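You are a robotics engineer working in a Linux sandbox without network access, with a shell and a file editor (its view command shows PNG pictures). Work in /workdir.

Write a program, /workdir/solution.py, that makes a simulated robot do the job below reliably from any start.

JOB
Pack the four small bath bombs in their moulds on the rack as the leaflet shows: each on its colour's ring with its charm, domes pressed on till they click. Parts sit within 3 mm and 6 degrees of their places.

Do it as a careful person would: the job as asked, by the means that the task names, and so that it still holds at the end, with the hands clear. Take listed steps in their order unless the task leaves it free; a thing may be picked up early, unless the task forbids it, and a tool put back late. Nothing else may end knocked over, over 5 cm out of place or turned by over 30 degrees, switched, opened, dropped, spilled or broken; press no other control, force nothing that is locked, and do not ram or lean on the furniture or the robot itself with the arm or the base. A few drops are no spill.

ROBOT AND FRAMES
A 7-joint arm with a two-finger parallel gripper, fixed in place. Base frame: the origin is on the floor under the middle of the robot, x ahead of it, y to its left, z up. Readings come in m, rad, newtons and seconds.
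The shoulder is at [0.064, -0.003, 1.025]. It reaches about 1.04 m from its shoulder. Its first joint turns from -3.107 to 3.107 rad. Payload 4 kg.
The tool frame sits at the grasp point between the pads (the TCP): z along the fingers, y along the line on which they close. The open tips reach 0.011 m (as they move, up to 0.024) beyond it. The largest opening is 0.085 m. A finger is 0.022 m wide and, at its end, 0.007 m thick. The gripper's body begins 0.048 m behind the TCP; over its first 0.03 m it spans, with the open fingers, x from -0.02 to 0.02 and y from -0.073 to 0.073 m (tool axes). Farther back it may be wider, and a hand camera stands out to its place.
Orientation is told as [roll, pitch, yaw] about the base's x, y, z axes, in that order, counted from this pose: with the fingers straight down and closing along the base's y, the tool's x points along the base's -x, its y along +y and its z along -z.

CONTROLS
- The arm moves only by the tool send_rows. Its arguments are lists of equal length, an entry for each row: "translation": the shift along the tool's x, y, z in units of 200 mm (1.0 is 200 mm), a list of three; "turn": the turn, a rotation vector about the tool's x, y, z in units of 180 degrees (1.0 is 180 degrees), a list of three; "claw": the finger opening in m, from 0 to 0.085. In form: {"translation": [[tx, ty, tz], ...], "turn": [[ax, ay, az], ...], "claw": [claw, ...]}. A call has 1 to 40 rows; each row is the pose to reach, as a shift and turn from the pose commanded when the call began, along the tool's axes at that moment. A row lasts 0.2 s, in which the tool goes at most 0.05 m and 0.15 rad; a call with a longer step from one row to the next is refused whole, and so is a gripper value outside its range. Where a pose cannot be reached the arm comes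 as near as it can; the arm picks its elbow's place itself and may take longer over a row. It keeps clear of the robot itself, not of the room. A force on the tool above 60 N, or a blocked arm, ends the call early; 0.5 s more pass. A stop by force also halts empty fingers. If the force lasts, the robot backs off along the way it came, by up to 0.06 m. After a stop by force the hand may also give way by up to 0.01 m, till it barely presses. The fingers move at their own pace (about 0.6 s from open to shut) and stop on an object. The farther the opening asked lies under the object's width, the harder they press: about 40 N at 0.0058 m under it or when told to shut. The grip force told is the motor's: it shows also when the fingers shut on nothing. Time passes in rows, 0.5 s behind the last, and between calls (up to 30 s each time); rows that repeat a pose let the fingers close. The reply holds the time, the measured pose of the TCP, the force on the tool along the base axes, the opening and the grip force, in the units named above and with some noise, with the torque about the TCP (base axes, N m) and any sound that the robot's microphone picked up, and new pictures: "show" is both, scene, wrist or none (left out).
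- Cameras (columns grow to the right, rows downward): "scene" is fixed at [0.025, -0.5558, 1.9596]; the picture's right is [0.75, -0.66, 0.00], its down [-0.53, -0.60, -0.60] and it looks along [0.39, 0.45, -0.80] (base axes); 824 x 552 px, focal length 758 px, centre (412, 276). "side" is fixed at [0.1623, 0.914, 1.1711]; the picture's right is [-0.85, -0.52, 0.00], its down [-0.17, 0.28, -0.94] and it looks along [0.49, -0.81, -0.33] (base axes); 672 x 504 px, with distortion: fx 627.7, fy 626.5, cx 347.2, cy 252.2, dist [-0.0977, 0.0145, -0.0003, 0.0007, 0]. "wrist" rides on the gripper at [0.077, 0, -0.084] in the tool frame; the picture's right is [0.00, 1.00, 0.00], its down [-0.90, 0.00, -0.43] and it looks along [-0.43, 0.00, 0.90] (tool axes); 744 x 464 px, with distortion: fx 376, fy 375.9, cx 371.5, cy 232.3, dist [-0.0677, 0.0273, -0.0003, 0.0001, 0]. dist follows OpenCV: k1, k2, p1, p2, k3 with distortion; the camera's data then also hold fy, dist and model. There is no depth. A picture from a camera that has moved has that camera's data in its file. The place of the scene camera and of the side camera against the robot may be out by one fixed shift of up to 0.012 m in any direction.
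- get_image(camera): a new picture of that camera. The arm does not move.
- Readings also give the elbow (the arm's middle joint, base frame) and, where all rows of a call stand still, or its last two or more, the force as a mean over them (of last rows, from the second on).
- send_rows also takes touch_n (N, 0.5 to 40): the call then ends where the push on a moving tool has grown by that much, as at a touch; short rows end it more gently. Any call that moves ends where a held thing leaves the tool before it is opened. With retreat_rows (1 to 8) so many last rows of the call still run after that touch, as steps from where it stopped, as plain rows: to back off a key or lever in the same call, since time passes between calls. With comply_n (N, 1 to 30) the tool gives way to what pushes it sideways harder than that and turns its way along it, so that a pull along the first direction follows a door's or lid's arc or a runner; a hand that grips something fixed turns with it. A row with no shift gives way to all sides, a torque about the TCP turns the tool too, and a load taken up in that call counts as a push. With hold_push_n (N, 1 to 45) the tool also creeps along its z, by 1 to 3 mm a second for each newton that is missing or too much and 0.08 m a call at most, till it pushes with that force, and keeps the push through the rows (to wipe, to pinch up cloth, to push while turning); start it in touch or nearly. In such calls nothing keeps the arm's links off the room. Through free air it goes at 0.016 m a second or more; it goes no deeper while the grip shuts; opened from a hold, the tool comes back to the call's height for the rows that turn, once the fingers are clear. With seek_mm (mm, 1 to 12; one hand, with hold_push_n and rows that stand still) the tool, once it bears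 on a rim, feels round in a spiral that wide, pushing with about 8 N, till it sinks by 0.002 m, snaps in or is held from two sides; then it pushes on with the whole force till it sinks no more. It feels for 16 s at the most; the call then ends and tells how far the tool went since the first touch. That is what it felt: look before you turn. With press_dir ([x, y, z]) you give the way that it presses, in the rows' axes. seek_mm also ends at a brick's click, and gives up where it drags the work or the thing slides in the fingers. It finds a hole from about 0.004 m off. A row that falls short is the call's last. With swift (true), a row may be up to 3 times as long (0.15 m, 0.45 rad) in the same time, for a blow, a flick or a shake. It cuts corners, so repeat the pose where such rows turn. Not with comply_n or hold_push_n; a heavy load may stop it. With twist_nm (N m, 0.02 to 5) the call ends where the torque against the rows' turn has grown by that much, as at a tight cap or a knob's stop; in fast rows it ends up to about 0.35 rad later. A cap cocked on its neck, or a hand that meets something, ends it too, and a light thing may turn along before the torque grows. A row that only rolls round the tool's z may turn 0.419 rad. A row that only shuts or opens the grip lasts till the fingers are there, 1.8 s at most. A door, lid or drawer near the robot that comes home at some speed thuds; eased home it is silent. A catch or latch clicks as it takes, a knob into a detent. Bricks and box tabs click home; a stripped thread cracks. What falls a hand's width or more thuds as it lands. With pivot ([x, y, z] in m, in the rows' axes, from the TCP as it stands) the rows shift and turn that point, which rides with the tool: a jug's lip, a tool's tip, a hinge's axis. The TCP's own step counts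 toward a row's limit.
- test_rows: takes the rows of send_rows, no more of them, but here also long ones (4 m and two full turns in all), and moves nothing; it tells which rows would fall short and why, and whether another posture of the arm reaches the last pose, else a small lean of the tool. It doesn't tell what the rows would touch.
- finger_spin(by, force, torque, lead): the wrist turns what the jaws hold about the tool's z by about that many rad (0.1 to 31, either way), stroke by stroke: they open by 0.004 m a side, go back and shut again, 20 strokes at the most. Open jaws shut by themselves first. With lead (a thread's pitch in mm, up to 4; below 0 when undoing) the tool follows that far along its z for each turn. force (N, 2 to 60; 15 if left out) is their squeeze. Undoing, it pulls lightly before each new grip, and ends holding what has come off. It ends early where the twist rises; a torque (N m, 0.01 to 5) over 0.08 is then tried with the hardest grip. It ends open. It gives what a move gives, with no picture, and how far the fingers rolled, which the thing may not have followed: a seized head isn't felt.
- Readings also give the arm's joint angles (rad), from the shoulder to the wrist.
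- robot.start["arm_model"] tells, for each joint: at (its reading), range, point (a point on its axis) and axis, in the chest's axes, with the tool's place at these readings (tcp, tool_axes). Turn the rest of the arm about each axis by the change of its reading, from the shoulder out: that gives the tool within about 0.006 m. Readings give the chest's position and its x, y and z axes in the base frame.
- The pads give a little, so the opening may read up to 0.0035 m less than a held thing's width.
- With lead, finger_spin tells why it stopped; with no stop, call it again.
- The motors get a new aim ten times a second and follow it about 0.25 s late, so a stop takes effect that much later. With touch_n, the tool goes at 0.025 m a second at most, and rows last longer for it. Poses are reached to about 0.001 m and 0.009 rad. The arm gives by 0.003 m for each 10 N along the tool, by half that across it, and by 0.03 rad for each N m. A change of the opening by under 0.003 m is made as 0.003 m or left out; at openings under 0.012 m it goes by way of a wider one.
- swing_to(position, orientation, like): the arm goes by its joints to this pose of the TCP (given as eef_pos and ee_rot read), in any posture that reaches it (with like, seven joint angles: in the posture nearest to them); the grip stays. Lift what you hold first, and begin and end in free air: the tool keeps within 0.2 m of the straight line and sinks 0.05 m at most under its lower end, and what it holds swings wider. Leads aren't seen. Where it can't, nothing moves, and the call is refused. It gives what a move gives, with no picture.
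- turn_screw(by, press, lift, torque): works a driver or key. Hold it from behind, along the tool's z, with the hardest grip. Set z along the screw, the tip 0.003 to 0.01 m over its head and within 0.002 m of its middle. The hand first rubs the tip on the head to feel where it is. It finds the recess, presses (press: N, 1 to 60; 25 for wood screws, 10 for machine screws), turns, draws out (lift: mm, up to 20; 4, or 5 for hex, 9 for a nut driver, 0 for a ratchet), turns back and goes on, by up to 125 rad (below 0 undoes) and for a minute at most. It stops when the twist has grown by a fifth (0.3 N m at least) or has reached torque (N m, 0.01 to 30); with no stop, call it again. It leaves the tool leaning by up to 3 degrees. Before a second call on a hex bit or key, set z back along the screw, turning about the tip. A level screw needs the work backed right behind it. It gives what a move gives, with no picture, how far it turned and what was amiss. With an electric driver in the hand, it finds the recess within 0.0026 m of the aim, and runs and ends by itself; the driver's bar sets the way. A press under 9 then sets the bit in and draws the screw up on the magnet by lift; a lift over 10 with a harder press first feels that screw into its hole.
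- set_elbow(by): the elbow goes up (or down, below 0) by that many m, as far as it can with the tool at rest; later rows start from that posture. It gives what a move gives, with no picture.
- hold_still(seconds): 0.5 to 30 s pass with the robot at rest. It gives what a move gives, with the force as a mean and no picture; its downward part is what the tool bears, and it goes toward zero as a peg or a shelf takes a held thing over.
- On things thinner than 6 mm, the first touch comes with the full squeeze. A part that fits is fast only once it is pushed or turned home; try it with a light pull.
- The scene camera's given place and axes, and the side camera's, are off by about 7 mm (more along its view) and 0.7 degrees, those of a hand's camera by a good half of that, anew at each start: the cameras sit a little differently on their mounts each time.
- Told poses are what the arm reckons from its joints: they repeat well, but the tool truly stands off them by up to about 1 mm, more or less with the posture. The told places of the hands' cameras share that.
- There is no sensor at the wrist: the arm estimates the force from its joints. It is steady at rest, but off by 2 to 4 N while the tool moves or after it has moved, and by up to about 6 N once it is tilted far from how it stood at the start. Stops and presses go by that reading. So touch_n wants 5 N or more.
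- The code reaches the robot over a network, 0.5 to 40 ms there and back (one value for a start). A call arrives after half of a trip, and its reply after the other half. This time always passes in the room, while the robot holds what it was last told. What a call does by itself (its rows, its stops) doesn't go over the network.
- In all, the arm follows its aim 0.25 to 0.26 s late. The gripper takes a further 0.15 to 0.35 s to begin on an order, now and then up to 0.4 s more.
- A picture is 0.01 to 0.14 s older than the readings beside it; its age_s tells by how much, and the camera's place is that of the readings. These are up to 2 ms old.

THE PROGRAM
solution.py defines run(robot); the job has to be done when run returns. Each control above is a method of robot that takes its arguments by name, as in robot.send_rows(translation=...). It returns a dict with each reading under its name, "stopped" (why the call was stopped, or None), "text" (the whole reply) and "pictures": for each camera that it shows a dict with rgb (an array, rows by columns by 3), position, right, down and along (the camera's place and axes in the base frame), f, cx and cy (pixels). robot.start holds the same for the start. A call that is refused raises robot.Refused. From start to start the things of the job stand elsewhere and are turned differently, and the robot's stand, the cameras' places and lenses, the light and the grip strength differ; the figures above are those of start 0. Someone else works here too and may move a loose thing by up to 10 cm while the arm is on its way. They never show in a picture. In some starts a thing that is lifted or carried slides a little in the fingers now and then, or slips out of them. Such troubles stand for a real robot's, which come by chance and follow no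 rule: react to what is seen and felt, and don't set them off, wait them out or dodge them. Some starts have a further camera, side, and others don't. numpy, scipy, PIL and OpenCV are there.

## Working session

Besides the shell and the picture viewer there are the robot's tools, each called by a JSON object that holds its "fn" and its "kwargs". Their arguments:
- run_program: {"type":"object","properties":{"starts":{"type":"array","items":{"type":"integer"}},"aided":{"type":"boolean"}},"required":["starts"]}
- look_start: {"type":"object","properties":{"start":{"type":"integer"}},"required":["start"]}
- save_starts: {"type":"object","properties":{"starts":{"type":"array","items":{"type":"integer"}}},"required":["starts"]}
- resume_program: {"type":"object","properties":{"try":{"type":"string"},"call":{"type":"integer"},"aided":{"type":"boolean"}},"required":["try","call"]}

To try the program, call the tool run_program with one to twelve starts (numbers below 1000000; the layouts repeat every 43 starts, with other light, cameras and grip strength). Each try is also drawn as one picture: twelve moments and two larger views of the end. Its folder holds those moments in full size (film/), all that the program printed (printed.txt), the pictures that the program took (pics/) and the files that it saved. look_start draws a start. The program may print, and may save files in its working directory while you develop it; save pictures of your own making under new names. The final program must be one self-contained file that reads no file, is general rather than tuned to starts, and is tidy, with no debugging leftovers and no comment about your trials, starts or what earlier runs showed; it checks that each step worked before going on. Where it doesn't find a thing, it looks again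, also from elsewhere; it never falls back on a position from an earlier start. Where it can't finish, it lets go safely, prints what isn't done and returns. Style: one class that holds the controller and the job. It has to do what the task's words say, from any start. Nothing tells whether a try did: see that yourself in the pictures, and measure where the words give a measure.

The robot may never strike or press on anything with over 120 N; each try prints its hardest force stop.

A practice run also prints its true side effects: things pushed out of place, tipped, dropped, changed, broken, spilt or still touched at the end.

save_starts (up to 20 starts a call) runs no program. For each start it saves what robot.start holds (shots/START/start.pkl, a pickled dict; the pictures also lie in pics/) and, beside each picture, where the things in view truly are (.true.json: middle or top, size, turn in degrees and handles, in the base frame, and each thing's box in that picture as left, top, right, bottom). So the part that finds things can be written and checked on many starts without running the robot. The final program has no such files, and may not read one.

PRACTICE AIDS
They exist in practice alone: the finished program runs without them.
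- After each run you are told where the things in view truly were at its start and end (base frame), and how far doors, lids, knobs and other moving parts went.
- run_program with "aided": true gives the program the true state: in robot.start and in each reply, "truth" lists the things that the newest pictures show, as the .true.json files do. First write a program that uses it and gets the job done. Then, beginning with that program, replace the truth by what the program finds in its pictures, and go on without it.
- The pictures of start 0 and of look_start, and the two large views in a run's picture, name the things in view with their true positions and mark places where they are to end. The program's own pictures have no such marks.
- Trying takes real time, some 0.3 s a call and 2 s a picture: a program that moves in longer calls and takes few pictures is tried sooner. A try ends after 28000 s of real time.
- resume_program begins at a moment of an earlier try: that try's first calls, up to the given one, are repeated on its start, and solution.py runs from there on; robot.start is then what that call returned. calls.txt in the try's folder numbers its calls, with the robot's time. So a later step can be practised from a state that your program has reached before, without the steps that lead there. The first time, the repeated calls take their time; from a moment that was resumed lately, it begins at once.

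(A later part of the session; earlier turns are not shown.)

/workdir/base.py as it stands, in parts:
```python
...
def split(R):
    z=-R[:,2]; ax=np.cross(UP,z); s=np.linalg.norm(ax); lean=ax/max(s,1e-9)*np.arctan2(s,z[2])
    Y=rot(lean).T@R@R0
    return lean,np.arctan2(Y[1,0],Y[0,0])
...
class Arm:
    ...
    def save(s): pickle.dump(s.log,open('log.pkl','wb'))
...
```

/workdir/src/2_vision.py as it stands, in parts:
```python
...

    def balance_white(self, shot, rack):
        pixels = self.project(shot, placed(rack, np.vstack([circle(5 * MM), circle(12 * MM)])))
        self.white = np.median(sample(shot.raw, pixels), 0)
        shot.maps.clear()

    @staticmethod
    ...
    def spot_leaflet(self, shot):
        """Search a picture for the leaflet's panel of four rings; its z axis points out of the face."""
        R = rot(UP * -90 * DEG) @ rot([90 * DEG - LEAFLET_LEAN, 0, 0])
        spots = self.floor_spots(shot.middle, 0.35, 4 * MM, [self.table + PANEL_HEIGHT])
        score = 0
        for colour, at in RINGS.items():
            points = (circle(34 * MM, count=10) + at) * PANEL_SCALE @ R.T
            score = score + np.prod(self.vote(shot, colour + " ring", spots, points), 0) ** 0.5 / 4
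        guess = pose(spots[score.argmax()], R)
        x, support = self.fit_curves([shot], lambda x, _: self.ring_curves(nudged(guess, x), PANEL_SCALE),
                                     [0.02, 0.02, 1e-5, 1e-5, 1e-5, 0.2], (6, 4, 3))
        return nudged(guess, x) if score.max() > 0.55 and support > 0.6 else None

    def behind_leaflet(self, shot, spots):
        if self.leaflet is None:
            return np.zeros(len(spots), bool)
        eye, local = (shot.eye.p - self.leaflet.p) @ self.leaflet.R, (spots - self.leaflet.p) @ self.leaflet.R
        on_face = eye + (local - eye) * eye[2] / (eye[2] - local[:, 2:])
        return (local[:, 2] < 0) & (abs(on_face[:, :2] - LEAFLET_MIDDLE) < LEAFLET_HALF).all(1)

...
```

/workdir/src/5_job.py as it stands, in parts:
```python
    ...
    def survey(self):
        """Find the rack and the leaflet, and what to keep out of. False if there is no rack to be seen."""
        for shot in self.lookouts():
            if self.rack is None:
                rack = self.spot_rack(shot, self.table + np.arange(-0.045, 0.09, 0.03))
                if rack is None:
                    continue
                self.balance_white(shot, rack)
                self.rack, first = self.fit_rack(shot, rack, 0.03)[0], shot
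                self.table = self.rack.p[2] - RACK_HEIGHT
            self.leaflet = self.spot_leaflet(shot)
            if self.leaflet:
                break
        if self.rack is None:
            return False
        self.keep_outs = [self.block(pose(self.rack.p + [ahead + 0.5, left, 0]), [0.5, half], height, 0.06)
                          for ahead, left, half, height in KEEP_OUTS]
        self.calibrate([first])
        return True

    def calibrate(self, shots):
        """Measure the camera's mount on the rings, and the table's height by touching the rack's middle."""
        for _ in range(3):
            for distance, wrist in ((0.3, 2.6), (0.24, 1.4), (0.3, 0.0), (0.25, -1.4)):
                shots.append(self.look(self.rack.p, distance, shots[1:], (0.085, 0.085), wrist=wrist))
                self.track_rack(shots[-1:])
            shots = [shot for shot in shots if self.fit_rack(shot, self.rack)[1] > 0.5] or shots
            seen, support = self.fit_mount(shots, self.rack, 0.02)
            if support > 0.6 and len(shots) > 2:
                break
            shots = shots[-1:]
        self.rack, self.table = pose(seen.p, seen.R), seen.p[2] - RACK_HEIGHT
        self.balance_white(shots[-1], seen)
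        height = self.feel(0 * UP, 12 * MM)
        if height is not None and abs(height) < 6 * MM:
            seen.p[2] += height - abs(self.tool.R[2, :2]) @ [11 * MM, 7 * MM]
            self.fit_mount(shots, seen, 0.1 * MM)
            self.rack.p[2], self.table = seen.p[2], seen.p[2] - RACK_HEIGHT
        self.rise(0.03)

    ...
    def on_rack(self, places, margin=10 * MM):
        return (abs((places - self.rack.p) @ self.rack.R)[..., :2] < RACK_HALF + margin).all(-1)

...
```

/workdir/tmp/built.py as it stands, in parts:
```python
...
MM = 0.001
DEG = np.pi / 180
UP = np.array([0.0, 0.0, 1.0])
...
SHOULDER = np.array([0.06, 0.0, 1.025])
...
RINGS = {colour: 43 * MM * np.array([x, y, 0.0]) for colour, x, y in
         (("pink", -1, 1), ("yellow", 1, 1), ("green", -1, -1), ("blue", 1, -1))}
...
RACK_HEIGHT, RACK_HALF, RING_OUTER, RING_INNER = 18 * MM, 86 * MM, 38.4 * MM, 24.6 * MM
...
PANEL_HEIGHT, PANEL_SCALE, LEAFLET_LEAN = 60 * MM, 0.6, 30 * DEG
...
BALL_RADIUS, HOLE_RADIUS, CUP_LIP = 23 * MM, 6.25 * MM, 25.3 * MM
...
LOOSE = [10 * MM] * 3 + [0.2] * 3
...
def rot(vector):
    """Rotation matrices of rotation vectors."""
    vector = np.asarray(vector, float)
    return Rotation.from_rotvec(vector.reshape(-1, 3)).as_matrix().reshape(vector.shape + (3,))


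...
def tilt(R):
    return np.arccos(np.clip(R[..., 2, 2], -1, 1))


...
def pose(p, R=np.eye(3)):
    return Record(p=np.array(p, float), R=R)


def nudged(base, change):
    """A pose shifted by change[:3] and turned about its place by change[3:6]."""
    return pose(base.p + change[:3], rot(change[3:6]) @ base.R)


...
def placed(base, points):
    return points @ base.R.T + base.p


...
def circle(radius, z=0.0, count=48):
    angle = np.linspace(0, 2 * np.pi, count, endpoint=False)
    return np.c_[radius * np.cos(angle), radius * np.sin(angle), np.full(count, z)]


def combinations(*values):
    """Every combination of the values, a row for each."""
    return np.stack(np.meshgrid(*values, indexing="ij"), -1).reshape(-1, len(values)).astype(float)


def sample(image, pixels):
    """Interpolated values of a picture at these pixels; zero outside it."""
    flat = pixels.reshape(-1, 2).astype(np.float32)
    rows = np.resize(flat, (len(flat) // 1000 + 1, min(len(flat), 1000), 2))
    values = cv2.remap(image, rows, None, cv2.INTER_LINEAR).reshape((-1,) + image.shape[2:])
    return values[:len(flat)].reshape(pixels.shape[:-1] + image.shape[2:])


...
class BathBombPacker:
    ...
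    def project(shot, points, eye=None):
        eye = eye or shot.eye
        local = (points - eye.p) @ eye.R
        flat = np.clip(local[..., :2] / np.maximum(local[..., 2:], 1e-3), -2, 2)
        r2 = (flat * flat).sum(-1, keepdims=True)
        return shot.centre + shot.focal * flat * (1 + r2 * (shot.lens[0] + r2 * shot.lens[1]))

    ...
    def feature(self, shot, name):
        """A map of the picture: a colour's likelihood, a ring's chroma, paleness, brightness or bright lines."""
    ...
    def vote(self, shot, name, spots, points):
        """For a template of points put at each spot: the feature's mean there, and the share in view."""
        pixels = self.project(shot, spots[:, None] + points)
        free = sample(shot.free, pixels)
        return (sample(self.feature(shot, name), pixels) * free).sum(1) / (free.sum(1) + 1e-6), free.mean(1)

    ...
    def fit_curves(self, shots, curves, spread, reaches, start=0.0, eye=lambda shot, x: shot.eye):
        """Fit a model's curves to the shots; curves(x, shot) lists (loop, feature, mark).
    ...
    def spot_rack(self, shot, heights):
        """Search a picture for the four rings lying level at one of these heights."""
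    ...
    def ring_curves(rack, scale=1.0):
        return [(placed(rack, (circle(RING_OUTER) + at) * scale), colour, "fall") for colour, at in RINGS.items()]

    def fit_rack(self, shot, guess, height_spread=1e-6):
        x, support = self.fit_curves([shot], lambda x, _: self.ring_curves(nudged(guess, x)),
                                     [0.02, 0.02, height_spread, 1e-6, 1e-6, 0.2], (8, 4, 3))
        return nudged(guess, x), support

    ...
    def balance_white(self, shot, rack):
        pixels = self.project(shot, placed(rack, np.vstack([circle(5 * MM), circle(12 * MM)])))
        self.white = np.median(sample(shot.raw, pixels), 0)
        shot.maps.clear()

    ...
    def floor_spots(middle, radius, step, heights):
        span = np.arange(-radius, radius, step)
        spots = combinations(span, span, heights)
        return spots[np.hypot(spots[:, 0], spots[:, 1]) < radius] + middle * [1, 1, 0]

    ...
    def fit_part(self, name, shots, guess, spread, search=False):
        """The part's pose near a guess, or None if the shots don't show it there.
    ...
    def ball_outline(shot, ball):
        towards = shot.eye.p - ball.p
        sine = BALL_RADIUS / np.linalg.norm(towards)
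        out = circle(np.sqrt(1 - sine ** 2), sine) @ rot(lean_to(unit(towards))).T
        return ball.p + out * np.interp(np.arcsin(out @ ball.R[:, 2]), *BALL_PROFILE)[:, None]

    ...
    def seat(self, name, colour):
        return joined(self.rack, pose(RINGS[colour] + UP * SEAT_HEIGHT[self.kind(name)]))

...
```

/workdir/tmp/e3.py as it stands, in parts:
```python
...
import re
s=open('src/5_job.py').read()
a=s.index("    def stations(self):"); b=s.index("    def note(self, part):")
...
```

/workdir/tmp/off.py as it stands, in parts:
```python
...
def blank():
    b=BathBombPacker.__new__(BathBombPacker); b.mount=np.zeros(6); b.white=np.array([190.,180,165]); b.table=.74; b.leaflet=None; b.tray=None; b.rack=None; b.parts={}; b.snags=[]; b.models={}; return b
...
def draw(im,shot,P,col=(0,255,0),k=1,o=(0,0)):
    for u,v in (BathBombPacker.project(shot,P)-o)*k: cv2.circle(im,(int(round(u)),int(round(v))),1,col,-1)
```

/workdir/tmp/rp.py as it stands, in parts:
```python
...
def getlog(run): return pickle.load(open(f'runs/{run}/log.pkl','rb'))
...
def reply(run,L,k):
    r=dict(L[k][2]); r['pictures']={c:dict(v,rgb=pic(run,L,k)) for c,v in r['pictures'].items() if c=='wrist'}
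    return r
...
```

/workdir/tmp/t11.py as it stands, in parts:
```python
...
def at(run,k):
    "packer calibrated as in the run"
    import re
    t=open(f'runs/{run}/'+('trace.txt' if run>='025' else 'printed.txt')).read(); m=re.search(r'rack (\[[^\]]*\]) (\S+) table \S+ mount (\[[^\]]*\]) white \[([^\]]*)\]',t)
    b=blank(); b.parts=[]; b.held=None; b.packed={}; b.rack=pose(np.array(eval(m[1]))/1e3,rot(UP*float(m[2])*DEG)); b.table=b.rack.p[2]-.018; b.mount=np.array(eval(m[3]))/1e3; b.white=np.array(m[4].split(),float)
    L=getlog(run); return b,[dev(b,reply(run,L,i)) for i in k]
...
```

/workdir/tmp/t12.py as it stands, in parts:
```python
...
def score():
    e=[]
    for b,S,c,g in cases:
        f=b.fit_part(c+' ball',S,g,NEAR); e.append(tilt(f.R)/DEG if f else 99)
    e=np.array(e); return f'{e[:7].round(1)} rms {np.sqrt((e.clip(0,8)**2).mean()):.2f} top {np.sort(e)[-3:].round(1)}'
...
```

View /workdir/tmp/a.png

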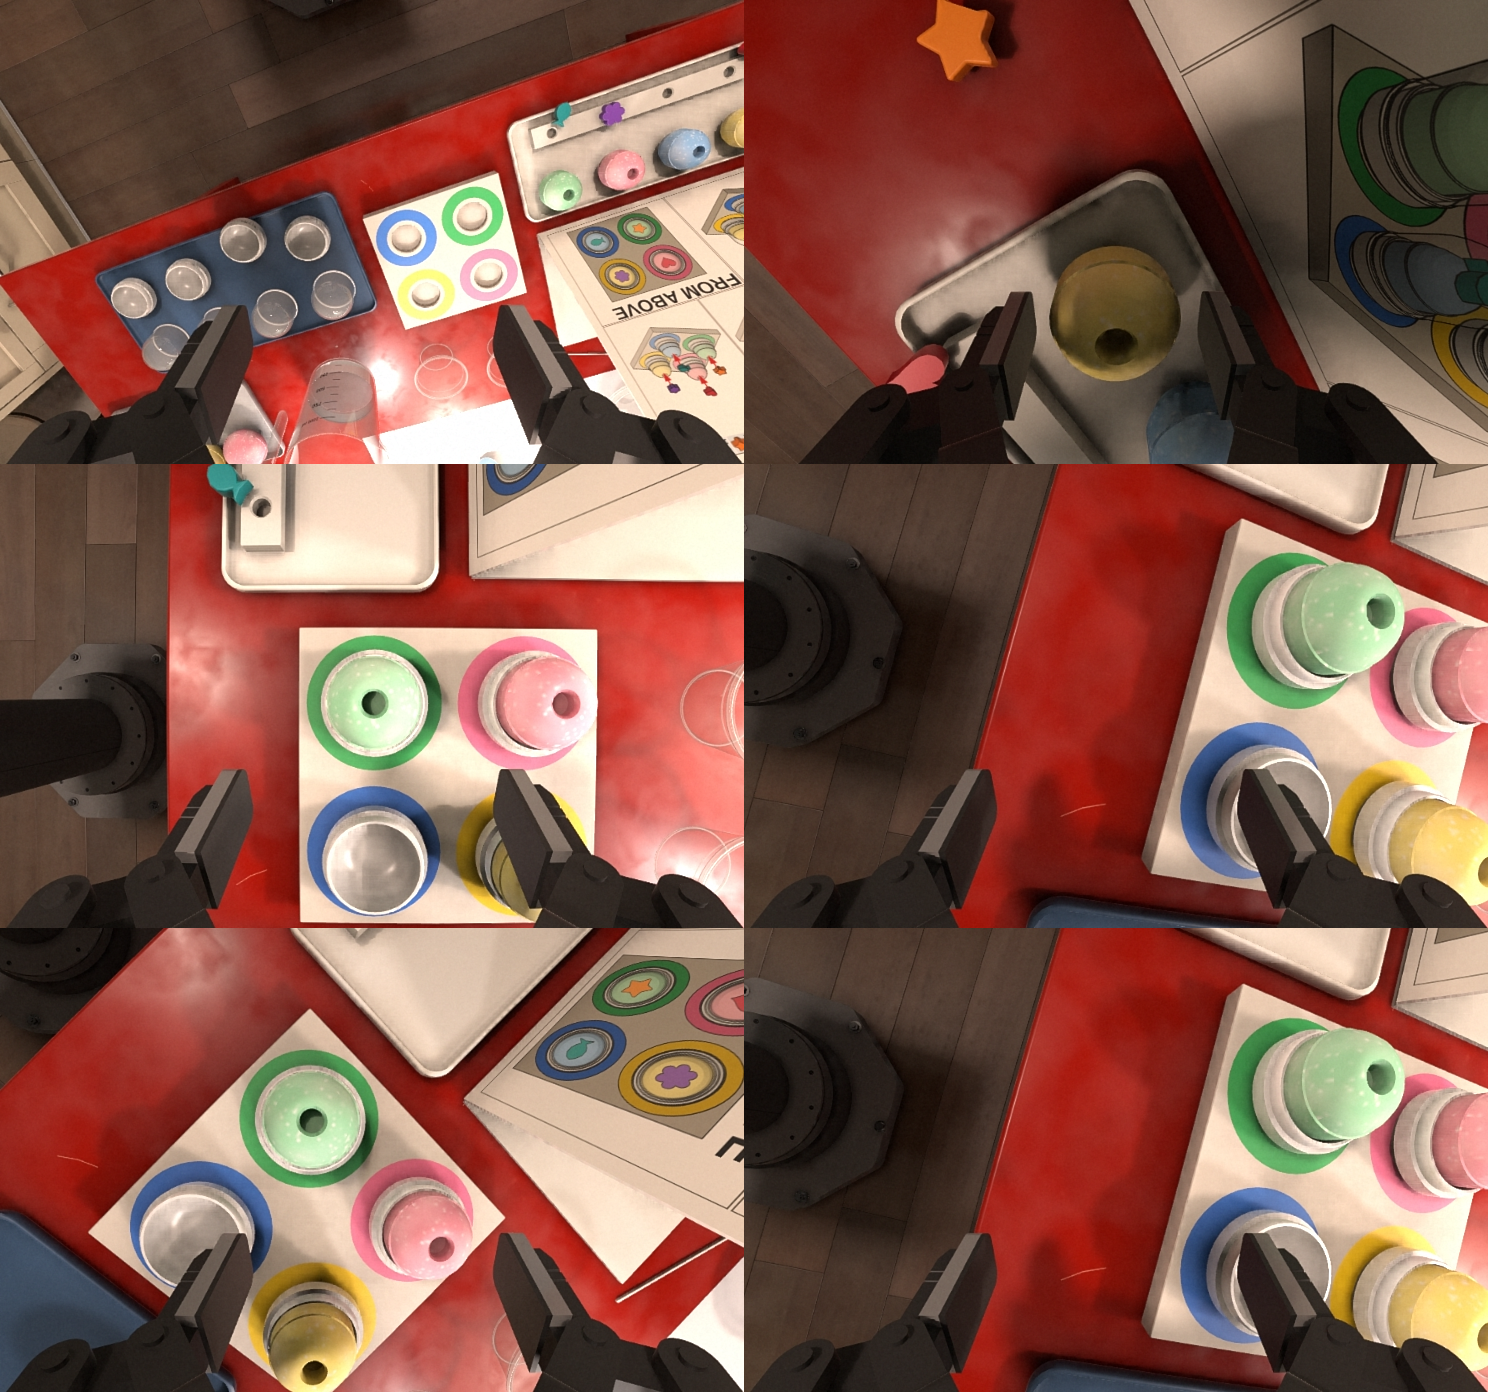

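```bash
cd /workdir; grep -H "rack \[" runs/0{17,18,19,20,21,22,23,24}*/printed.txt runs/025*/trace.txt | sed 's/runs\///; s/\/[a-z]*.txt//' | awk '{print $1,$5,$10,$11,$12,$13,$14,$15,$16}' | sort -u -t_ -k2 | column -c 200 | head -80; cat tmp/off.py
```

```text
# offline harness
from tmp.ds import *
from tmp.mk import source
import time
open('/workdir/tmp/built.py','w').write(source())
from tmp.built import *
from scipy.spatial.transform import Rotation
if not hasattr(BathBombPacker,'tip'):
    BathBombPacker.tip=staticmethod(lambda w: 0.011+np.sqrt(0.0575**2-(w/2-0.0055)**2)-0.044)
def blank():
    b=BathBombPacker.__new__(BathBombPacker); b.mount=np.zeros(6); b.white=np.array([190.,180,165]); b.table=.74; b.leaflet=None; b.tray=None; b.rack=None; b.parts={}; b.snags=[]; b.models={}; return b
def dev(b,r):
    c=r['pictures']['wrist']; R=Rotation.from_euler('xyz',r['ee_rot']).as_matrix()@FINGERS_DOWN
    b.tool=pose(c['position']-R@CAMERA_AT,R); b.width=r['width']; s=b.develop(c); s.truth=r.get('truth'); s.tag=r.get('tag'); s.tool=b.tool; return s
def ready(s):
    b=blank(); b.mount,b.white,b.rack=pickle.load(open('tmp/CAL.pkl','rb'))[s]; b.rack=pose(*b.rack); b.table=b.rack.p[2]-.018
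    return b,[dev(b,r) for r in load(s)]
def draw(im,shot,P,col=(0,255,0),k=1,o=(0,0)):
    for u,v in (BathBombPacker.project(shot,P)-o)*k: cv2.circle(im,(int(round(u)),int(round(v))),1,col,-1)bash: column: command not found
```

```bash
cd /workdir; grep -H "rack \[.*table" runs/0{17,18,19,20,21,22,23,24}*/printed.txt runs/025*/trace.txt | sed -E 's/runs\///; s/\/[a-z]*.txt.*rack \[([0-9.]*),.*white/ \1/' | sort -u -t_ -k2,2 | cut -c1-90 | awk '{k=$1; sub(/.*_/,"",k)} !(k in s){s[k]=1; print}'
```

```text
017_start10 664.1 [168. 167. 159.] leaflet [694.7,312.8,803.2]
023_start100 556.3 [145. 147. 140.] leaflet [638.5,153.9,800.1]
023_start102 662.8 [173. 172. 162.] leaflet [699.3,151.7,803.6]
024_start108 575.1 [184. 181. 169.] leaflet [594.0,307.8,809.4]
023_start111 640.5 [203. 210. 201.] leaflet [696.0,204.9,806.5]
024_start113 705.4 [155. 151. 142.] leaflet [752.7,153.5,800.8]
024_start114 533.7 [161. 157. 149.] leaflet [596.4,247.8,799.4]
024_start116 615.6 [255. 253. 236.] leaflet [652.7,203.6,798.0]
025_start117 718.5 [189. 183. 175.] leaflet None
025_start118 645.8 [190. 188. 178.] leaflet [700.5,205.6,798.3]
025_start119 707.3 [255. 243. 218.] leaflet None
019_start12 605.6 [207. 209. 202.] leaflet [648.5,152.4,793.6]
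025_start120 686.3 [169. 163. 154.] leaflet [752.6,158.5,793.6]
025_start121 706.7 [145. 145. 139.] leaflet [757.7,255.7,802.3]
025_start122 564.5 [193. 186. 175.] leaflet [597.9,209.5,797.9]
025_start123 655.0 [135. 138. 131.] leaflet [697.6,263.9,809.7]
025_start125 628.2 [172. 164. 150.] leaflet [748.6,104.9,794.7]
025_start126 609.3 [204.  202.  186.5] leaflet [650.7,155.5,798.5]
025_start127 704.3 [152. 145. 135.] leaflet [752.8,201.9,792.7]
017_start15 667.1 [173. 165. 156.] leaflet [699.2,202.0,802.6]
019_start16 662.5 [178. 176. 173.] leaflet [695.2,156.9,796.5]
017_start17 604.0 [134. 133. 126.] leaflet [645.2,202.8,810.1]
017_start19 668.9 [151. 149. 141.] leaflet [696.0,106.7,805.2]
020_start20 660.8 [167. 165. 156.] leaflet [695.9,207.4,810.8]
017_start21 666.1 [177.  182.5 174. ] leaflet [703.0,155.5,801.0]
020_start23 536.5 [142.5 142.  129. ] leaflet [601.8,152.5,796.4]
020_start24 610.2 [150. 145. 129.] leaflet [654.9,105.5,790.6]
017_start26 704.0 [165. 162. 157.] leaflet [743.2,202.3,800.8]
017_start29 500.7 [142. 140. 135.] leaflet [602.1,99.2,794.1]
019_start4 543.4 [180. 175. 162.] leaflet [599.1,157.5,796.7]
019_start7 663.3 [139. 141. 132.] leaflet [705.1,154.5,799.3]
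017_start8 703.4 [205. 192. 175.] leaflet [750.7,160.2,798.8]
022_start86 643.9 [136.  127.5 113.5] leaflet [698.8,253.5,803.1]
022_start90 541.6 [159.  150.  139.5] leaflet [603.4,150.4,797.5]
022_start92 554.6 [159. 156. 149.] leaflet [592.3,252.0,802.3]
022_start93 663.2 [144. 144. 139.] leaflet [706.7,154.1,801.1]
022_start95 756.9 [146. 151. 144.] leaflet [802.9,200.3,796.2]
023_start97 561.8 [163.  160.5 152. ] leaflet [596.9,261.3,805.5]
023_start98 604.8 [211. 207. 188.] leaflet [656.1,155.0,794.3]
```

```bash
cd /workdir; cat > tmp/l1.py <<'EOF'
from tmp.t11 import *
import sys
for run in sys.argv[1:]:
    L=getlog(run); ks=[k for k in range(1,13) if 'wrist' in (L[k][2].get('pictures') or {})]
    b=blank(); b.parts=[]; b.held=None; b.table=SHOULDER[2]-.28; b.white=np.full(3,190.)
    for k in ks[:6]:
        s=dev(b,reply(run,L,k))
        if b.rack is None:
            rack=b.spot_rack(s,b.table+np.arange(-.045,.09,.03)); b.balance_white(s,rack); b.rack=b.fit_rack(s,rack,.03)[0]; b.table=b.rack.p[2]-RACK_HEIGHT
            print(run,'rack',b.rack.p,'white',b.white)
        R = rot(UP * -90 * DEG) @ rot([90 * DEG - LEAFLET_LEAN, 0, 0])
        spots = b.floor_spots(s.middle, 0.35, 4 * MM, [b.table + PANEL_HEIGHT]); sc=[]
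        for colour, at_ in RINGS.items():
            points = (circle(34 * MM, count=10) + at_) * PANEL_SCALE @ R.T
            sc.append(np.prod(b.vote(s, colour + " ring", spots, points), 0) ** 0.5)
        sc=np.array(sc); j=sc.sum(0).argmax(); guess=pose(spots[j],R)
        x, support = b.fit_curves([s], lambda x, _: b.ring_curves(nudged(guess, x), PANEL_SCALE),[0.02, 0.02, 1e-5, 1e-5, 1e-5, 0.2], (6, 4, 3))
        hs=[np.median(sample(b.feature(s,'hsv'),b.project(s,placed(nudged(guess,x),(circle(34*MM)+a)*PANEL_SCALE))),0).round(2).tolist() for a in RINGS.values()]
        print(k,spots[j].round(3),sc[:,j].round(2),'support',round(support,2),[[round(v,2) for v in h] for h in hs])
EOF
python -m tmp.l1 025_start117 025_start119 025_start121 024_start116
```

```text
025_start117 rack [ 0.7150354  -0.054124    0.76519689] white [169. 166. 160.]
4 [ 0.706 -0.04   0.807] [0.69 0.65 0.44 0.44] support 0.11 [[333.25, 0.33, 1.12], [49.09, 0.4, 1.1], [139.18, 0.09, 0.97], [221.75, 0.18, 1.0]]
5 [0.75  0.152 0.807] [0.43 1.   0.5  0.21] support 0.98 [[350.14, 0.48, 0.38], [43.95, 0.68, 0.56], [124.79, 0.42, 0.34], [221.05, 0.48, 0.4]]
6 [ 0.698 -0.072  0.807] [0.76 0.77 0.45 0.48] support 0.13 [[335.94, 0.34, 1.25], [49.32, 0.68, 1.32], [135.97, 0.08, 1.15], [39.49, 0.06, 1.17]]
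7 [0.657 0.025 0.807] [0.45 0.52 0.47 0.  ] support 0.09 [[134.19, 0.18, 1.04], [59.88, 0.21, 1.1], [10.62, 0.56, 0.48], [132.3, 0.23, 0.9]]
8 [ 0.717 -0.041  0.807] [0.71 0.63 0.48 0.52] support 0.11 [[334.91, 0.38, 1.17], [48.71, 0.42, 1.13], [139.57, 0.42, 1.0], [219.7, 0.16, 0.99]]
9 [ 0.709 -0.052  0.807] [0.84 0.55 0.59 0.52] support 0.06 [[336.17, 0.35, 1.23], [36.42, 0.03, 1.18], [74.49, 0.04, 1.14], [33.8, 0.03, 1.18]]
025_start119 rack [0.71401528 0.04724918 0.74888839] white [255. 255. 237.]
4 [0.664 0.039 0.791] [0.42 0.26 0.44 0.5 ] support 0.09 [[131.64, 0.1, 0.98], [198.74, 0.16, 1.0], [55.32, 0.14, 0.98], [219.51, 0.38, 1.0]]
5 [0.659 0.071 0.791] [0.54 0.38 0.59 0.32] support 0.1 [[55.66, 0.25, 0.95], [46.09, 0.22, 0.93], [122.59, 0.34, 0.72], [25.75, 0.16, 0.82]]
6 [0.689 0.004 0.791] [0.45 0.78 0.53 0.48] support 0.2 [[22.02, 0.16, 0.98], [55.14, 0.52, 0.99], [132.0, 0.13, 0.95], [219.83, 0.5, 0.93]]
7 [0.687 0.074 0.791] [0.34 0.67 0.31 0.32] support 0.1 [[59.97, 0.18, 1.0], [59.62, 0.41, 1.0], [60.36, 0.18, 0.79], [131.37, 0.22, 0.93]]
8 [0.692 0.021 0.791] [0.   0.71 0.   0.47] support 0.13 [[0.0, 0.0, 0.0], [41.75, 0.47, 0.98], [0.0, 0.0, 0.0], [219.94, 0.29, 0.84]]
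9 [0.72  0.038 0.791] [0.7  0.7  0.45 0.5 ] support 0.08 [[343.32, 0.35, 0.92], [32.14, 0.36, 0.93], [65.76, 0.2, 0.85], [43.57, 0.51, 0.86]]
025_start121 rack [0.70981557 0.05310245 0.76027726] white [225. 227. 223.]
4 [0.756 0.254 0.802] [0.99 1.   0.63 0.65] support 0.99 [[339.68, 0.43, 0.6], [48.01, 0.62, 0.63], [138.39, 0.44, 0.43], [220.85, 0.55, 0.54]]
5 [0.711 0.041 0.802] [0.68 0.71 0.55 0.55] support 0.08 [[334.8, 0.21, 0.92], [50.17, 0.33, 0.95], [139.67, 0.02, 0.87], [104.14, 0.4, 0.92]]
6 [0.699 0.081 0.802] [0.89 0.7  0.63 0.45] support 0.09 [[336.39, 0.41, 0.77], [48.0, 0.33, 0.73], [139.82, 0.34, 0.65], [135.29, 0.12, 0.63]]
7 [0.716 0.026 0.802] [0.37 0.55 0.57 0.55] support 0.09 [[141.0, 0.01, 0.88], [53.79, 0.01, 0.81], [139.42, 0.04, 0.82], [219.47, 0.64, 0.8]]
8 [0.667 0.022 0.802] [0.63 0.7  0.45 0.75] support 0.1 [[194.5, 0.47, 0.69], [47.44, 0.63, 0.77], [140.15, 0.08, 0.6], [219.81, 0.59, 0.68]]
9 [0.71  0.024 0.802] [0.32 0.63 0.32 0.63] support 0.08 [[44.03, 0.13, 0.15], [50.22, 0.75, 0.77], [54.66, 0.02, 0.59], [130.82, 0.01, 0.78]]
024_start116 rack [ 0.61829154 -0.00134872  0.7559892 ] white [237. 232. 214.]
4 [0.653 0.203 0.798] [0.95 1.   0.66 0.51] support 0.95 [[344.78, 0.44, 0.69], [47.21, 0.65, 0.72], [131.76, 0.43, 0.48], [220.25, 0.52, 0.56]]
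5 [ 0.608 -0.003  0.798] [0.84 0.55 0.61 0.54] support 0.14 [[334.94, 0.45, 1.0], [85.85, 0.01, 0.94], [130.51, 0.05, 0.82], [202.23, 0.01, 0.92]]
6 [ 0.622 -0.01   0.798] [0.   0.   0.69 1.  ] support 0.12 [[138.54, 0.11, 0.79], [218.8, 0.65, 0.75], [139.39, 0.39, 0.72], [219.32, 0.36, 0.78]]
7 [ 0.627 -0.009  0.798] [0.68 0.54 0.29 0.54] support 0.08 [[333.04, 0.41, 1.02], [184.69, 0.16, 0.96], [219.88, 0.01, 0.98], [218.55, 0.01, 0.93]]
8 [0.649 0.207 0.798] [0.77 1.   0.66 0.66] support 1.0 [[345.26, 0.52, 0.3], [49.71, 0.84, 0.31], [133.65, 0.59, 0.27], [217.59, 0.67, 0.27]]
9 [ 0.613 -0.039  0.798] [0.32 0.55 0.32 0.63] support 0.17 [[202.88, 0.02, 0.54], [52.26, 0.48, 1.01], [218.21, 0.16, 1.0], [223.66, 0.04, 1.05]]
```

```bash
cd /workdir; cat > tmp/l2.py <<'EOF'
from tmp.t11 import *
import sys
for run in sys.argv[1:]:
    L=getlog(run); ks=[k for k in range(1,30) if 'wrist' in (L[k][2].get('pictures') or {})]
    b,S=at(run,ks); print(run,b.white)
    P=placed(b.rack,np.vstack([circle(5*MM),circle(12*MM)]))
    Q=placed(b.rack,combinations([-.08,0,.08],[-.08,0,.08],[0]))
    for k,s in zip(ks,S):
        px=b.project(s,P); f=sample(s.free,px)>.5; v=sample(s.raw,px)[f]
        px=b.project(s,Q); f=sample(s.free,px)>.5; q=sample(s.raw,px)[f].astype(float); q=q[q.max(1)<250]
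        if len(v): w=np.median(v,0); print(k,w,(w/w[1]).round(3),len(q),len(q) and np.median(q/q[:,1:2],0).round(3))
b,S=at('025_start119',[118,119,120,121])
for w in (b.white,np.array([1.12,1,.88])*230,np.array([1.16,1,.87])*230):
  b.white=w
  for s in S:
    s.maps.clear(); c=b.seat('ball','green'); px=b.project(s,c.p+.75*(b.ball_outline(s,c)-c.p)); h=sample(b.feature(s,'hsv'),px)
    print(np.percentile(h[:,0],[10,50,90]).round(),np.percentile(h[:,1],[10,50,90]).round(2),np.median(h[:,2]).round(2),sample(b.feature(s,'green ball'),px).mean().round(2))
EOF
python -m tmp.l2 025_start119 024_start116 025_start117
```

```text
025_start119 [255. 243. 218.]
4 [255. 255. 237.] [1.    1.    0.929] 0 0
5 [245.  215.  191.5] [1.14  1.    0.891] 5 [1.139 1.    0.889]
6 [255. 240. 216.] [1.062 1.    0.9  ] 0 0
7 [255. 241. 215.] [1.058 1.    0.892] 2 [1.139 1.    0.886]
8 [237. 209. 188.] [1.134 1.    0.9  ] 3 [1.139 1.    0.886]
9 [217. 190. 169.] [1.142 1.    0.889] 8 [1.146 1.    0.886]
10 [224. 197. 176.] [1.137 1.    0.893] 8 [1.139 1.    0.894]
11 [255. 229. 205.] [1.114 1.    0.895] 3 [1.134 1.    0.896]
12 [255. 243. 218.] [1.049 1.    0.897] 0 0
13 [206. 182. 162.] [1.132 1.    0.89 ] 6 [1.121 1.    0.895]
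17 [254. 227. 202.] [1.119 1.    0.89 ] 2 [1.141 1.    0.885]
18 [255. 255. 238.] [1.    1.    0.933] 0 0
19 [255. 239. 215.] [1.067 1.    0.9  ] 0 0
21 [237. 210. 188.] [1.129 1.    0.895] 3 [1.139 1.    0.893]
26 [167. 155. 148.] [1.077 1.    0.955] 4 [1.14 1.   0.89]
024_start116 [255. 253. 236.]
4 [236. 232. 215.] [1.017 1.    0.927] 9 [1.017 1.    0.923]
5 [217. 213. 196.] [1.019 1.    0.92 ] 9 [1.022 1.    0.92 ]
6 [191.5 188.  173. ] [1.019 1.    0.92 ] 9 [1.021 1.    0.92 ]
7 [222.5 219.  202. ] [1.016 1.    0.922] 9 [1.018 1.    0.927]
8 [255. 253. 236.] [1.008 1.    0.933] 2 [1.021 1.    0.922]
9 [232. 227. 210.] [1.022 1.    0.925] 6 [1.02  1.    0.926]
14 [255. 255. 255.] [1. 1. 1.] 1 [1.021 1.    0.929]
15 [243. 238. 223.] [1.021 1.    0.937] 3 [1.022 1.    0.935]
18 [219. 218. 200.] [1.005 1.    0.917] 3 [1.015 1.    0.929]
23 [222. 216. 197.] [1.028 1.    0.912] 5 [1.018 1.    0.929]
29 [219.  214.5 197. ] [1.021 1.    0.918] 6 [1.023 1.    0.92 ]
025_start117 [189. 183. 175.]
4 [168. 165. 160.] [1.018 1.    0.97 ] 9 [1.022 1.    0.964]
6 [196. 190. 182.] [1.032 1.    0.958] 9 [1.037 1.    0.953]
7 [185. 179. 171.] [1.034 1.    0.955] 6 [1.037 1.    0.948]
8 [167. 163. 157.] [1.025 1.    0.963] 7 [1.025 1.    0.963]
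9 [197. 190. 182.] [1.037 1.    0.958] 8 [1.029 1.    0.957]
10 [154. 152. 147.] [1.013 1.    0.967] 9 [1.02  1.    0.964]
11 [122.5 122.  120. ] [1.004 1.    0.984] 8 [1.021 1.    0.962]
12 [189. 183. 175.] [1.033 1.    0.956] 6 [1.03  1.    0.954]
13 [179.5 174.  167. ] [1.032 1.    0.96 ] 5 [1.033 1.    0.957]
17 [163. 159. 154.] [1.025 1.    0.969] 6 [1.016 1.    0.968]
19 [190. 184. 176.] [1.033 1.    0.957] 7 [1.027 1.    0.959]
20 [189. 183. 175.] [1.033 1.    0.956] 3 [1.041 1.    0.959]
26 [78. 76. 69.] [1.026 1.    0.908] 6 [1.018 1.    0.974]
[116. 133. 209.] [0.09 0.14 0.21] 1.01 0.39
[102. 124. 138.] [0.14 0.17 0.24] 0.77 0.53
[116. 133. 149.] [0.12 0.17 0.21] 0.88 0.59
[103. 124. 139.] [0.14 0.18 0.24] 0.79 0.52
[142. 147. 203.] [0.16 0.19 0.26] 1.07 0.6
[131. 141. 151.] [0.16 0.22 0.29] 0.82 0.87
[142. 147. 163.] [0.17 0.22 0.26] 0.93 0.89
[132. 141. 152.] [0.16 0.23 0.29] 0.83 0.87
[148. 154. 202.] [0.19 0.22 0.28] 1.07 0.63
[142. 148. 156.] [0.19 0.25 0.32] 0.82 0.95
[148. 153. 168.] [0.2  0.25 0.29] 0.93 0.87
[142. 149. 157.] [0.19 0.25 0.32] 0.83 0.94
```

```bash
cd /workdir; python - <<'EOF'
from tmp.ed import sub
sub('src/2_vision.py', '''    def balance_white(self, shot, rack):
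        pixels = self.project(shot, placed(rack, np.vstack([circle(5 * MM), circle(12 * MM)])))
        self.white = np.median(sample(shot.raw, pixels), 0)
        shot.maps.clear()
''', '''    def balance_white(self, shots, rack):
        """Take white from the bare spots of the rack's face, if possible from those that are not overexposed."""
        across, values = np.array([-80, -78, -4, 4, 78, 80]) * MM, []
        for shot in shots:
            pixels = self.project(shot, placed(rack, combinations(across, across, [0])))
            values += list(sample(shot.raw, pixels)[sample(shot.free, pixels) > 0.5])
            shot.maps.clear()
        clear = [value for value in values if value.max() < 250]
        self.white = np.median(clear if len(clear) > 8 else values + [self.white], 0)
''')
sub('src/2_vision.py', '''            score = score + np.prod(self.vote(shot, colour + " ring", spots, points), 0) ** 0.5 / 4
        guess = pose(spots[score.argmax()], R)
        x, support = self.fit_curves([shot], lambda x, _: self.ring_curves(nudged(guess, x), PANEL_SCALE),
                                     [0.02, 0.02, 1e-5, 1e-5, 1e-5, 0.2], (6, 4, 3))
        return nudged(guess, x) if score.max() > 0.55 and support > 0.6 else None
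''', '''            score = score + np.prod(self.vote(shot, colour + " ring", spots, points), 0) ** 0.5
        sight = spots - shot.eye.p
        score[self.on_rack(spots + sight * (self.rack.p[2] - spots[:, 2:]) / sight[:, 2:], 0.0)] = 0
        for _ in range(5):
            guess = pose(spots[score.argmax()], R)
            x, support = self.fit_curves([shot], lambda x, _: self.ring_curves(nudged(guess, x), PANEL_SCALE),
                                         [0.02, 0.02, 1e-5, 1e-5, 1e-5, 0.2], (6, 4, 3))
            if support > 0.6:
                return nudged(guess, x)
            score[np.linalg.norm(spots - guess.p, axis=1) < 15 * MM] = 0
        return None
''')
sub('src/5_job.py', "self.balance_white(shot, rack)\n                self.rack, first = self.fit_rack(shot, rack, 0.03)[0], shot\n", "self.rack, first = self.fit_rack(shot, rack, 0.03)[0], shot\n                self.balance_white([shot], self.rack)\n")
sub('src/5_job.py', "self.balance_white(shots[-1], seen)", "self.balance_white(shots, seen)")
EOF
cat > tmp/l3.py <<'EOF'
from tmp.t11 import *
import sys,glob,re
for run in [r.split('/')[-1] for g in sys.argv[1:] for r in sorted(glob.glob('runs/'+g))]:
    try: L=getlog(run)
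    except Exception: continue
    t=open(f'runs/{run}/'+('trace.txt' if run>='025' else 'printed.txt')).read()
    m=re.search(r'rack (\[[^\]]*\]) (\S+) table .* white (\[.*\]) leaflet (\S+)',t)
    if not m: continue
    ks=[k for k in range(1,13) if 'wrist' in (L[k][2].get('pictures') or {})]
    b=blank(); b.parts=[]; b.held=None; b.table=SHOULDER[2]-.28; b.white=np.full(3,190.)
    s=dev(b,reply(run,L,ks[0]))
    rack=b.spot_rack(s,b.table+np.arange(-.045,.09,.03)); b.rack,sup=b.fit_rack(s,rack,.03); b.balance_white([s],b.rack); b.table=b.rack.p[2]-RACK_HEIGHT
    lf=b.spot_leaflet(s); old=eval(m[4])
    d=lf and old and np.round(lf.p*1e3-old).tolist()
    if not d or max(map(abs,d))>3 or sup<.8: print(run,'sup',round(sup,2),b.white,m[3],lf and lf.p.round(3),d)
    else: print(run[4:],end=' ')
EOF
time python -m tmp.l3 '017_*' '019_*' '02[0-5]_*'
```

```text
start10 start15 start17 start19 start21 start26 start29 start8 start12 start16 start4 start7 start20 start21 start23 start24 start86 start90 start92 start93 start95 start97 start100 start102 start108 start111 start97 start98 start108 start113 start114 start116 025_start117 sup 1.0 [175.5 169.  163.5] [189. 183. 175.] [0.746 0.153 0.807] None
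start118 025_start119 sup 1.0 [255. 254. 233.] [255. 243. 218.] [0.76  0.252 0.791] None
start120 start121 start122 start123 start125 start126 start127 
real	1m5.166s
user	1m1.632s
sys	0m7.929s
```

```bash
cd /workdir; python - <<'EOF'
from tmp.ed import sub
sub('src/2_vision.py', "np.array([-80, -78, -4, 4, 78, 80]) * MM", "np.array([-78, -4, 4, 78]) * MM")
sub('src/2_vision.py', "len(clear) > 8", "len(clear) > 4")
EOF
awk '/BRING ball blue/{f=1} f{print} /BRING charm/{if(f)exit}' runs/025_start121/trace.txt | grep -v "guarded" | cut -c1-190 | head -60; sed -n '/BRING cup/,/BRING ball/p' runs/025_start121/trace.txt | head -50 | cut -c1-170
```

```text
115   334 BRING ball blue
117   340   inspect True 2 blue ball [661.2,357.4,768.0] t1.0 | err [2.2,-0.6,1.0] t0 support=0.90 sure=1.00 n0
117   340   plan cost 3.4 w 46.0 spare 14.0 lean 1->0 seated True lift 1.5 cpu 0.3
119   346   at grasp True [-0.2,0.9,-0.6] support=0.90 sure=1.00 n0 blue ball [661.2,357.4,768.0] t1.0 | err [2.2,-0.6,1.0] t0
120   348     claw 40.5 44.8 17.5
121   349   ! stopped stopped in row 5: the held thing left the tool; the commanded pose is 
121   349   ! travel failed [662.8,10.1,858.0] [-1.9,343.1,10.5]
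121   349   ! lost blue ball [660.8,353.2,868.5]
124   359   inspect True 3 blue ball [674.4,322.6,767.5] t170.1 | err [2.4,-1.4,0.5] t126 support=0.60 sure=1.00 n0
124   359   plan cost 47.7 w 46.0 spare 14.0 lean 44->53 seated False lift 0 cpu 0.6
126   368   at grasp True [0.3,-0.8,0.4] support=0.66 sure=1.00 n0 blue ball [674.4,322.6,767.5] t170.1 | err [2.4,-1.4,0.5] t126
127   370     claw 40.5 47.2 24.2
128   376   in hand [0.4,0.1,1.5] 0.0 support=0.49 sure=1.00 n0 blue ball [656.7,218.6,822.6] t81.7 | err [2.7,-1.4,-0.4] t137
130   381   set down True [-0.0,-0.4,1.2]
131   383     claw 56.2 56.0 0.1
134   391   inspect True 2 blue ball [645.4,234.0,766.8] t53.2 | err [2.4,-1.0,0.8] t97 support=0.55 sure=1.00 n0
134   391   plan cost 11.3 w 46.0 spare 7.0 lean 31->22 seated True lift 5.0 cpu 0.2
136   397   at grasp True [-0.2,-0.0,0.7] support=0.70 sure=0.00 n0 blue ball [645.4,234.0,766.8] t53.2 | err [2.4,-1.0,0.8] t97
137   400     claw 40.5 48.8 30.7
138   404   rack True [-0.0,1.1,0.0]
138   404   in hand [-0.2,-0.1,0.9] 0.0 support=0.52 sure=1.00 n0 blue ball [662.2,10.0,836.8] t0.3 | err [1.2,-1.0,-0.2] t119
142   410   set down True [0.0,-0.0,3.6]
143   411     claw 57.8 57.6 0.0
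146   421   inspect True 2 blue ball [662.8,11.5,781.8] t89.6 | err [1.8,-0.5,-0.2] t127 support=0.65 sure=1.00 n0
146   421   misplacement blue ball 14.94 [0.2,0.4,-0.4] 89.6
146   421   plan cost 35.1 w 46.0 spare 14.0 lean 2->47 seated False lift 0 cpu 0.1
148   428   at grasp True [-1.1,0.7,0.5] support=0.51 sure=1.00 n0 blue ball [662.8,11.5,781.8] t89.6 | err [1.8,-0.5,-0.2] t127
149   430     claw 40.5 48.3 30.4
150   436   in hand [0.4,-0.1,1.6] 0.0 support=0.58 sure=1.00 n0 blue ball [656.7,219.0,822.1] t45.0 | err [2.7,-1.0,-0.9] t121
152   441   set down True [-0.6,0.1,-0.7]
153   442     claw 57.3 57.3 0.2
157   454   inspect True 3 blue ball [646.7,213.6,767.9] t154.6 | err [1.7,-0.4,1.9] t97 support=0.60 sure=1.00 n0
157   454   plan cost 45.5 w 46.0 spare 14.0 lean 35->53 seated False lift 0 cpu 0.5
159   465   at grasp True [0.7,0.5,-1.1] support=0.81 sure=1.00 n0 blue ball [646.7,213.6,767.9] t154.6 | err [1.7,-0.4,1.9] t97
160   467     claw 40.5 47.2 23.7
161   472   in hand [0.6,-0.1,2.8] 0.0 support=0.64 sure=1.00 n0 blue ball [657.9,217.7,823.0] t75.3 | err [1.9,-1.3,-0.0] t44
163   477   set down True [-0.0,0.5,-1.0]
164   478     claw 56.2 56.3 0.0
167   487   inspect True 2 blue ball [655.5,217.0,767.1] t55.4 | err [1.5,0.0,1.1] t57 support=0.80 sure=1.00 n0
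167   487   plan cost 8.9 w 46.0 spare 14.0 lean 48->7 seated True lift 3.0 cpu 0.3
169   498   at grasp True [0.8,-0.1,-0.6] support=0.85 sure=1.00 n0 blue ball [655.5,217.0,767.1] t55.4 | err [1.5,0.0,1.1] t57
170   500     claw 40.5 45.6 18.7
171   504   in hand [-0.3,0.3,0.2] 0.0 support=0.86 sure=1.00 n0 blue ball [662.5,10.6,837.4] t0.2 | err [1.5,-0.4,0.4] t2
173   509   set down True [-0.0,0.1,1.0]
174   511     claw 55.0 55.2 0.1
177   519   inspect True 2 blue ball [663.2,11.5,782.6] t1.0 | err [2.2,-0.5,0.6] t0 support=0.78 sure=1.00 n0
177   519   misplacement blue ball 0.19 [0.2,0.4,0.4] 1.0
177   519 REVIEW ball
179   525   misplacement pink ball 0.37 [0.4,1.0,0.5] 1.9
179   525   misplacement yellow ball 0.29 [-0.5,0.4,0.7] 1.7
179   525   misplacement green ball 0.5 [1.2,0.8,0.7] 2.2
179   525   misplacement blue ball 0.86 [-0.3,1.0,0.6] 5.1
181   532   inspect True 2 blue ball [662.9,11.3,782.8] t0.9 | err [1.9,-0.7,0.8] t0 support=0.76 sure=1.00 n0
181   532   misplacement blue ball 0.24 [0.1,0.5,0.7] 0.9
181   532 BRING charm pink
 16    57 BRING cup pink
 18    68   inspect True 2 cup [629.5,-108.0,758.3] t0.5 | err [1.5,-1.0,0.3] t0 support=0.94 agreement=0.88 sure=1.00 n0
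 18    68   plan cost 0.4 w 57.0 spare 14.0 lean 7->7 seated True lift 0.0 cpu 0.2
 20    75     guarded free [-0.1,-0.3,0.3] [-1.1 -1.1 -0.1]
 20    75   at grasp True [-0.0,0.7,-0.2] support=0.98 agreement=0.99 sure=1.00 n0 cup [629.5,-108.0,758.3] t0.5 | err [1.5,-1.0,0.3] t0
 21    77     claw 51.5 57.3 18.3
 22    85   rack True [0.8,-0.2,-0.0]
 22    85   in hand [0.0,0.0,0.0] 0.0 none cup [751.6,93.3,802.0] t0.3 | err [1.6,-1.7,-0.0] t1
 23    87     guarded free [0.2,-0.0,-0.2] [-1.5 -1.5 -0.2]
 24    89     guarded TOUCH [0.1,0.2,5.7] [-0.8 -0.3  0.9]
 24    89   set down False [0.0,0.1,4.2]
 25    91   in hand [0.0,0.0,0.0] 0.0 none cup [752.9,92.4,804.1] t0.3 | err [0.9,-1.6,0.1] t1
 26    93     guarded free [-0.1,-0.4,-0.7] [-2.2 -1.7  1.6]
 27    95     guarded free [0.1,-0.3,1.5] [-3.5  0.3  3.8]
 27    95   set down True [0.0,-0.4,0.0]
 28    97     claw 66.3 66.4 0.2
 31   104   inspect True 2 cup [753.1,93.0,765.6] t0.5 | err [2.1,-1.0,0.6] t0 support=0.97 agreement=0.94 sure=1.00 n0
 31   104   misplacement cup 0.26 [0.6,0.3,0.4] 0.5
 31   104 BRING cup yellow
 33   111   inspect True 2 cup [632.1,-195.0,757.9] t0.2 | err [1.1,-1.0,-0.1] t0 support=1.00 agreement=1.00 sure=1.00 n0
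 33   111   plan cost 0.1 w 57.0 spare 14.0 lean 0->0 seated True lift 0.0 cpu 0.2
 35   116     guarded free [0.2,0.2,-0.2] [-1.2 -1.4  1. ]
 35   116   at grasp True [0.0,-0.1,-0.3] support=0.84 agreement=0.83 sure=1.00 n0 cup [632.1,-195.0,757.9] t0.2 | err [1.1,-1.0,-0.1] t0
 36   118     claw 51.5 56.8 18.1
 37   122   in hand [0.0,0.0,0.0] 0.0 none cup [748.4,7.5,803.8] t0.4 | err [0.4,-0.5,-0.2] t2
 38   125     guarded free [-0.5,-0.3,-0.7] [-0.3 -0.5  0.1]
 39   126     guarded free [0.0,-1.1,-0.0] [ 0.1 -0.2  0.2]
 40   126     guarded free [0.2,0.4,-0.1] [-0.1 -1.1  0.2]
 41   129     guarded TOUCH [-0.5,0.1,5.3] [-1.3 -1.9  0.1]
 41   129   set down False [-0.3,0.1,3.8]
 42   130   in hand [0.0,0.0,0.0] 0.0 none cup [748.8,6.3,802.9] t0.1 | err [0.8,-0.7,-0.1] t3
 43   132     guarded free [-0.2,0.5,-0.0] [-0.8 -1.2  0. ]
 44   133     guarded free [-0.4,-0.9,-0.1] [-1.6 -1.4 -0.3]
 45   134     guarded free [0.4,0.7,-0.1] [-1.4 -1.9 -0.7]
 46   136     guarded free [-0.4,0.1,1.9] [-0.7  0.2  2.5]
 46   136   set down True [-0.4,0.1,0.4]
 47   138     claw 66.0 65.9 0.2
 50   146   inspect True 2 cup [749.8,6.1,765.0] t0.3 | err [2.8,-1.9,0.0] t0 support=0.86 agreement=0.78 sure=1.00 n0
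 50   146   misplacement cup 0.44 [1.3,-0.2,-0.1] 0.3
 50   146 BRING cup green
 52   152   inspect True 2 cup [634.1,-282.1,758.0] t0.3 | err [1.1,-1.1,-0.0] t0 support=0.98 agreement=0.93 sure=1.00 n0
 52   152   plan cost 0.1 w 57.0 spare 14.0 lean 0->0 seated True lift 0.0 cpu 0.2
 54   158     guarded free [0.2,0.1,-0.5] [-1.1  0.2  1.5]
 54   158   at grasp True [0.4,-0.4,-0.8] support=0.68 agreement=0.60 sure=1.00 n0 cup [634.1,-282.1,758.0] t0.3 | err [1.1,-1.1,-0.0] t0
 55   160     claw 51.5 56.0 17.8
 56   165   in hand [0.0,0.0,0.0] 0.0 none cup [665.9,96.3,804.3] t0.3 | err [0.9,-0.7,0.3] t1
 57   167     guarded free [-0.3,-0.5,0.0] [0.2 0.2 1.6]
 58   168     guarded free [0.8,0.6,-0.4] [-0.5  0.2  0.9]
 59   168     guarded free [-0.0,-0.5,0.2] [-0.1  1.4 -0.2]
 60   171     guarded free [-0.0,0.2,1.9] [-0.2 -0.8  3.3]
```

```bash
cd /workdir; cat > tmp/l4.py <<'EOF'
from tmp.t11 import *
run='025_start121'; R=[]
for ks,p in (((122,123,124),[674.4,322.6,767.5]),((133,134),[645.4,234.0,766.8]),((145,146),[662.8,11.5,781.8]),((155,156,157),[646.7,213.6,767.9])):
    L=getlog(run); ks=[k for k in ks if L[k][2].get('pictures')]
    b,S=at(run,ks); f=b.fit_part('blue ball',S,pose(np.array(p)/1e3),LOOSE); print(ks,tilt(f.R)/DEG,f.support,f.sure)
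    ims=[]
    for s in S:
        im=cv2.resize(s.raw,None,fx=3,fy=3,interpolation=cv2.INTER_CUBIC); o=(-.33,-.33)
        draw(im,s,placed(f,circle(HOLE_RADIUS,BALL_RADIUS,16)),(255,0,0),3,o)
        u,v=(b.project(s,f.p)*3).astype(int); ims.append(np.pad(im,((400,400),(400,400),(0,0)))[v+200:v+600,u+200:u+600])
    ims+=[ims[0]*0]*(3-len(ims)); R.append(np.hstack(ims))
Image.fromarray(np.vstack(R)).save('tmp/a.png')
EOF
python -m tmp.l4
```

```text
[122, 123, 124] 169.32404559927124 0.6090225563909775 True
[133, 134] 161.06303354068424 0.6770833333333334 False
[145, 146] 88.01579113345052 0.6605504587155964 True
[155, 156, 157] 151.47934767829713 0.59375 True
```

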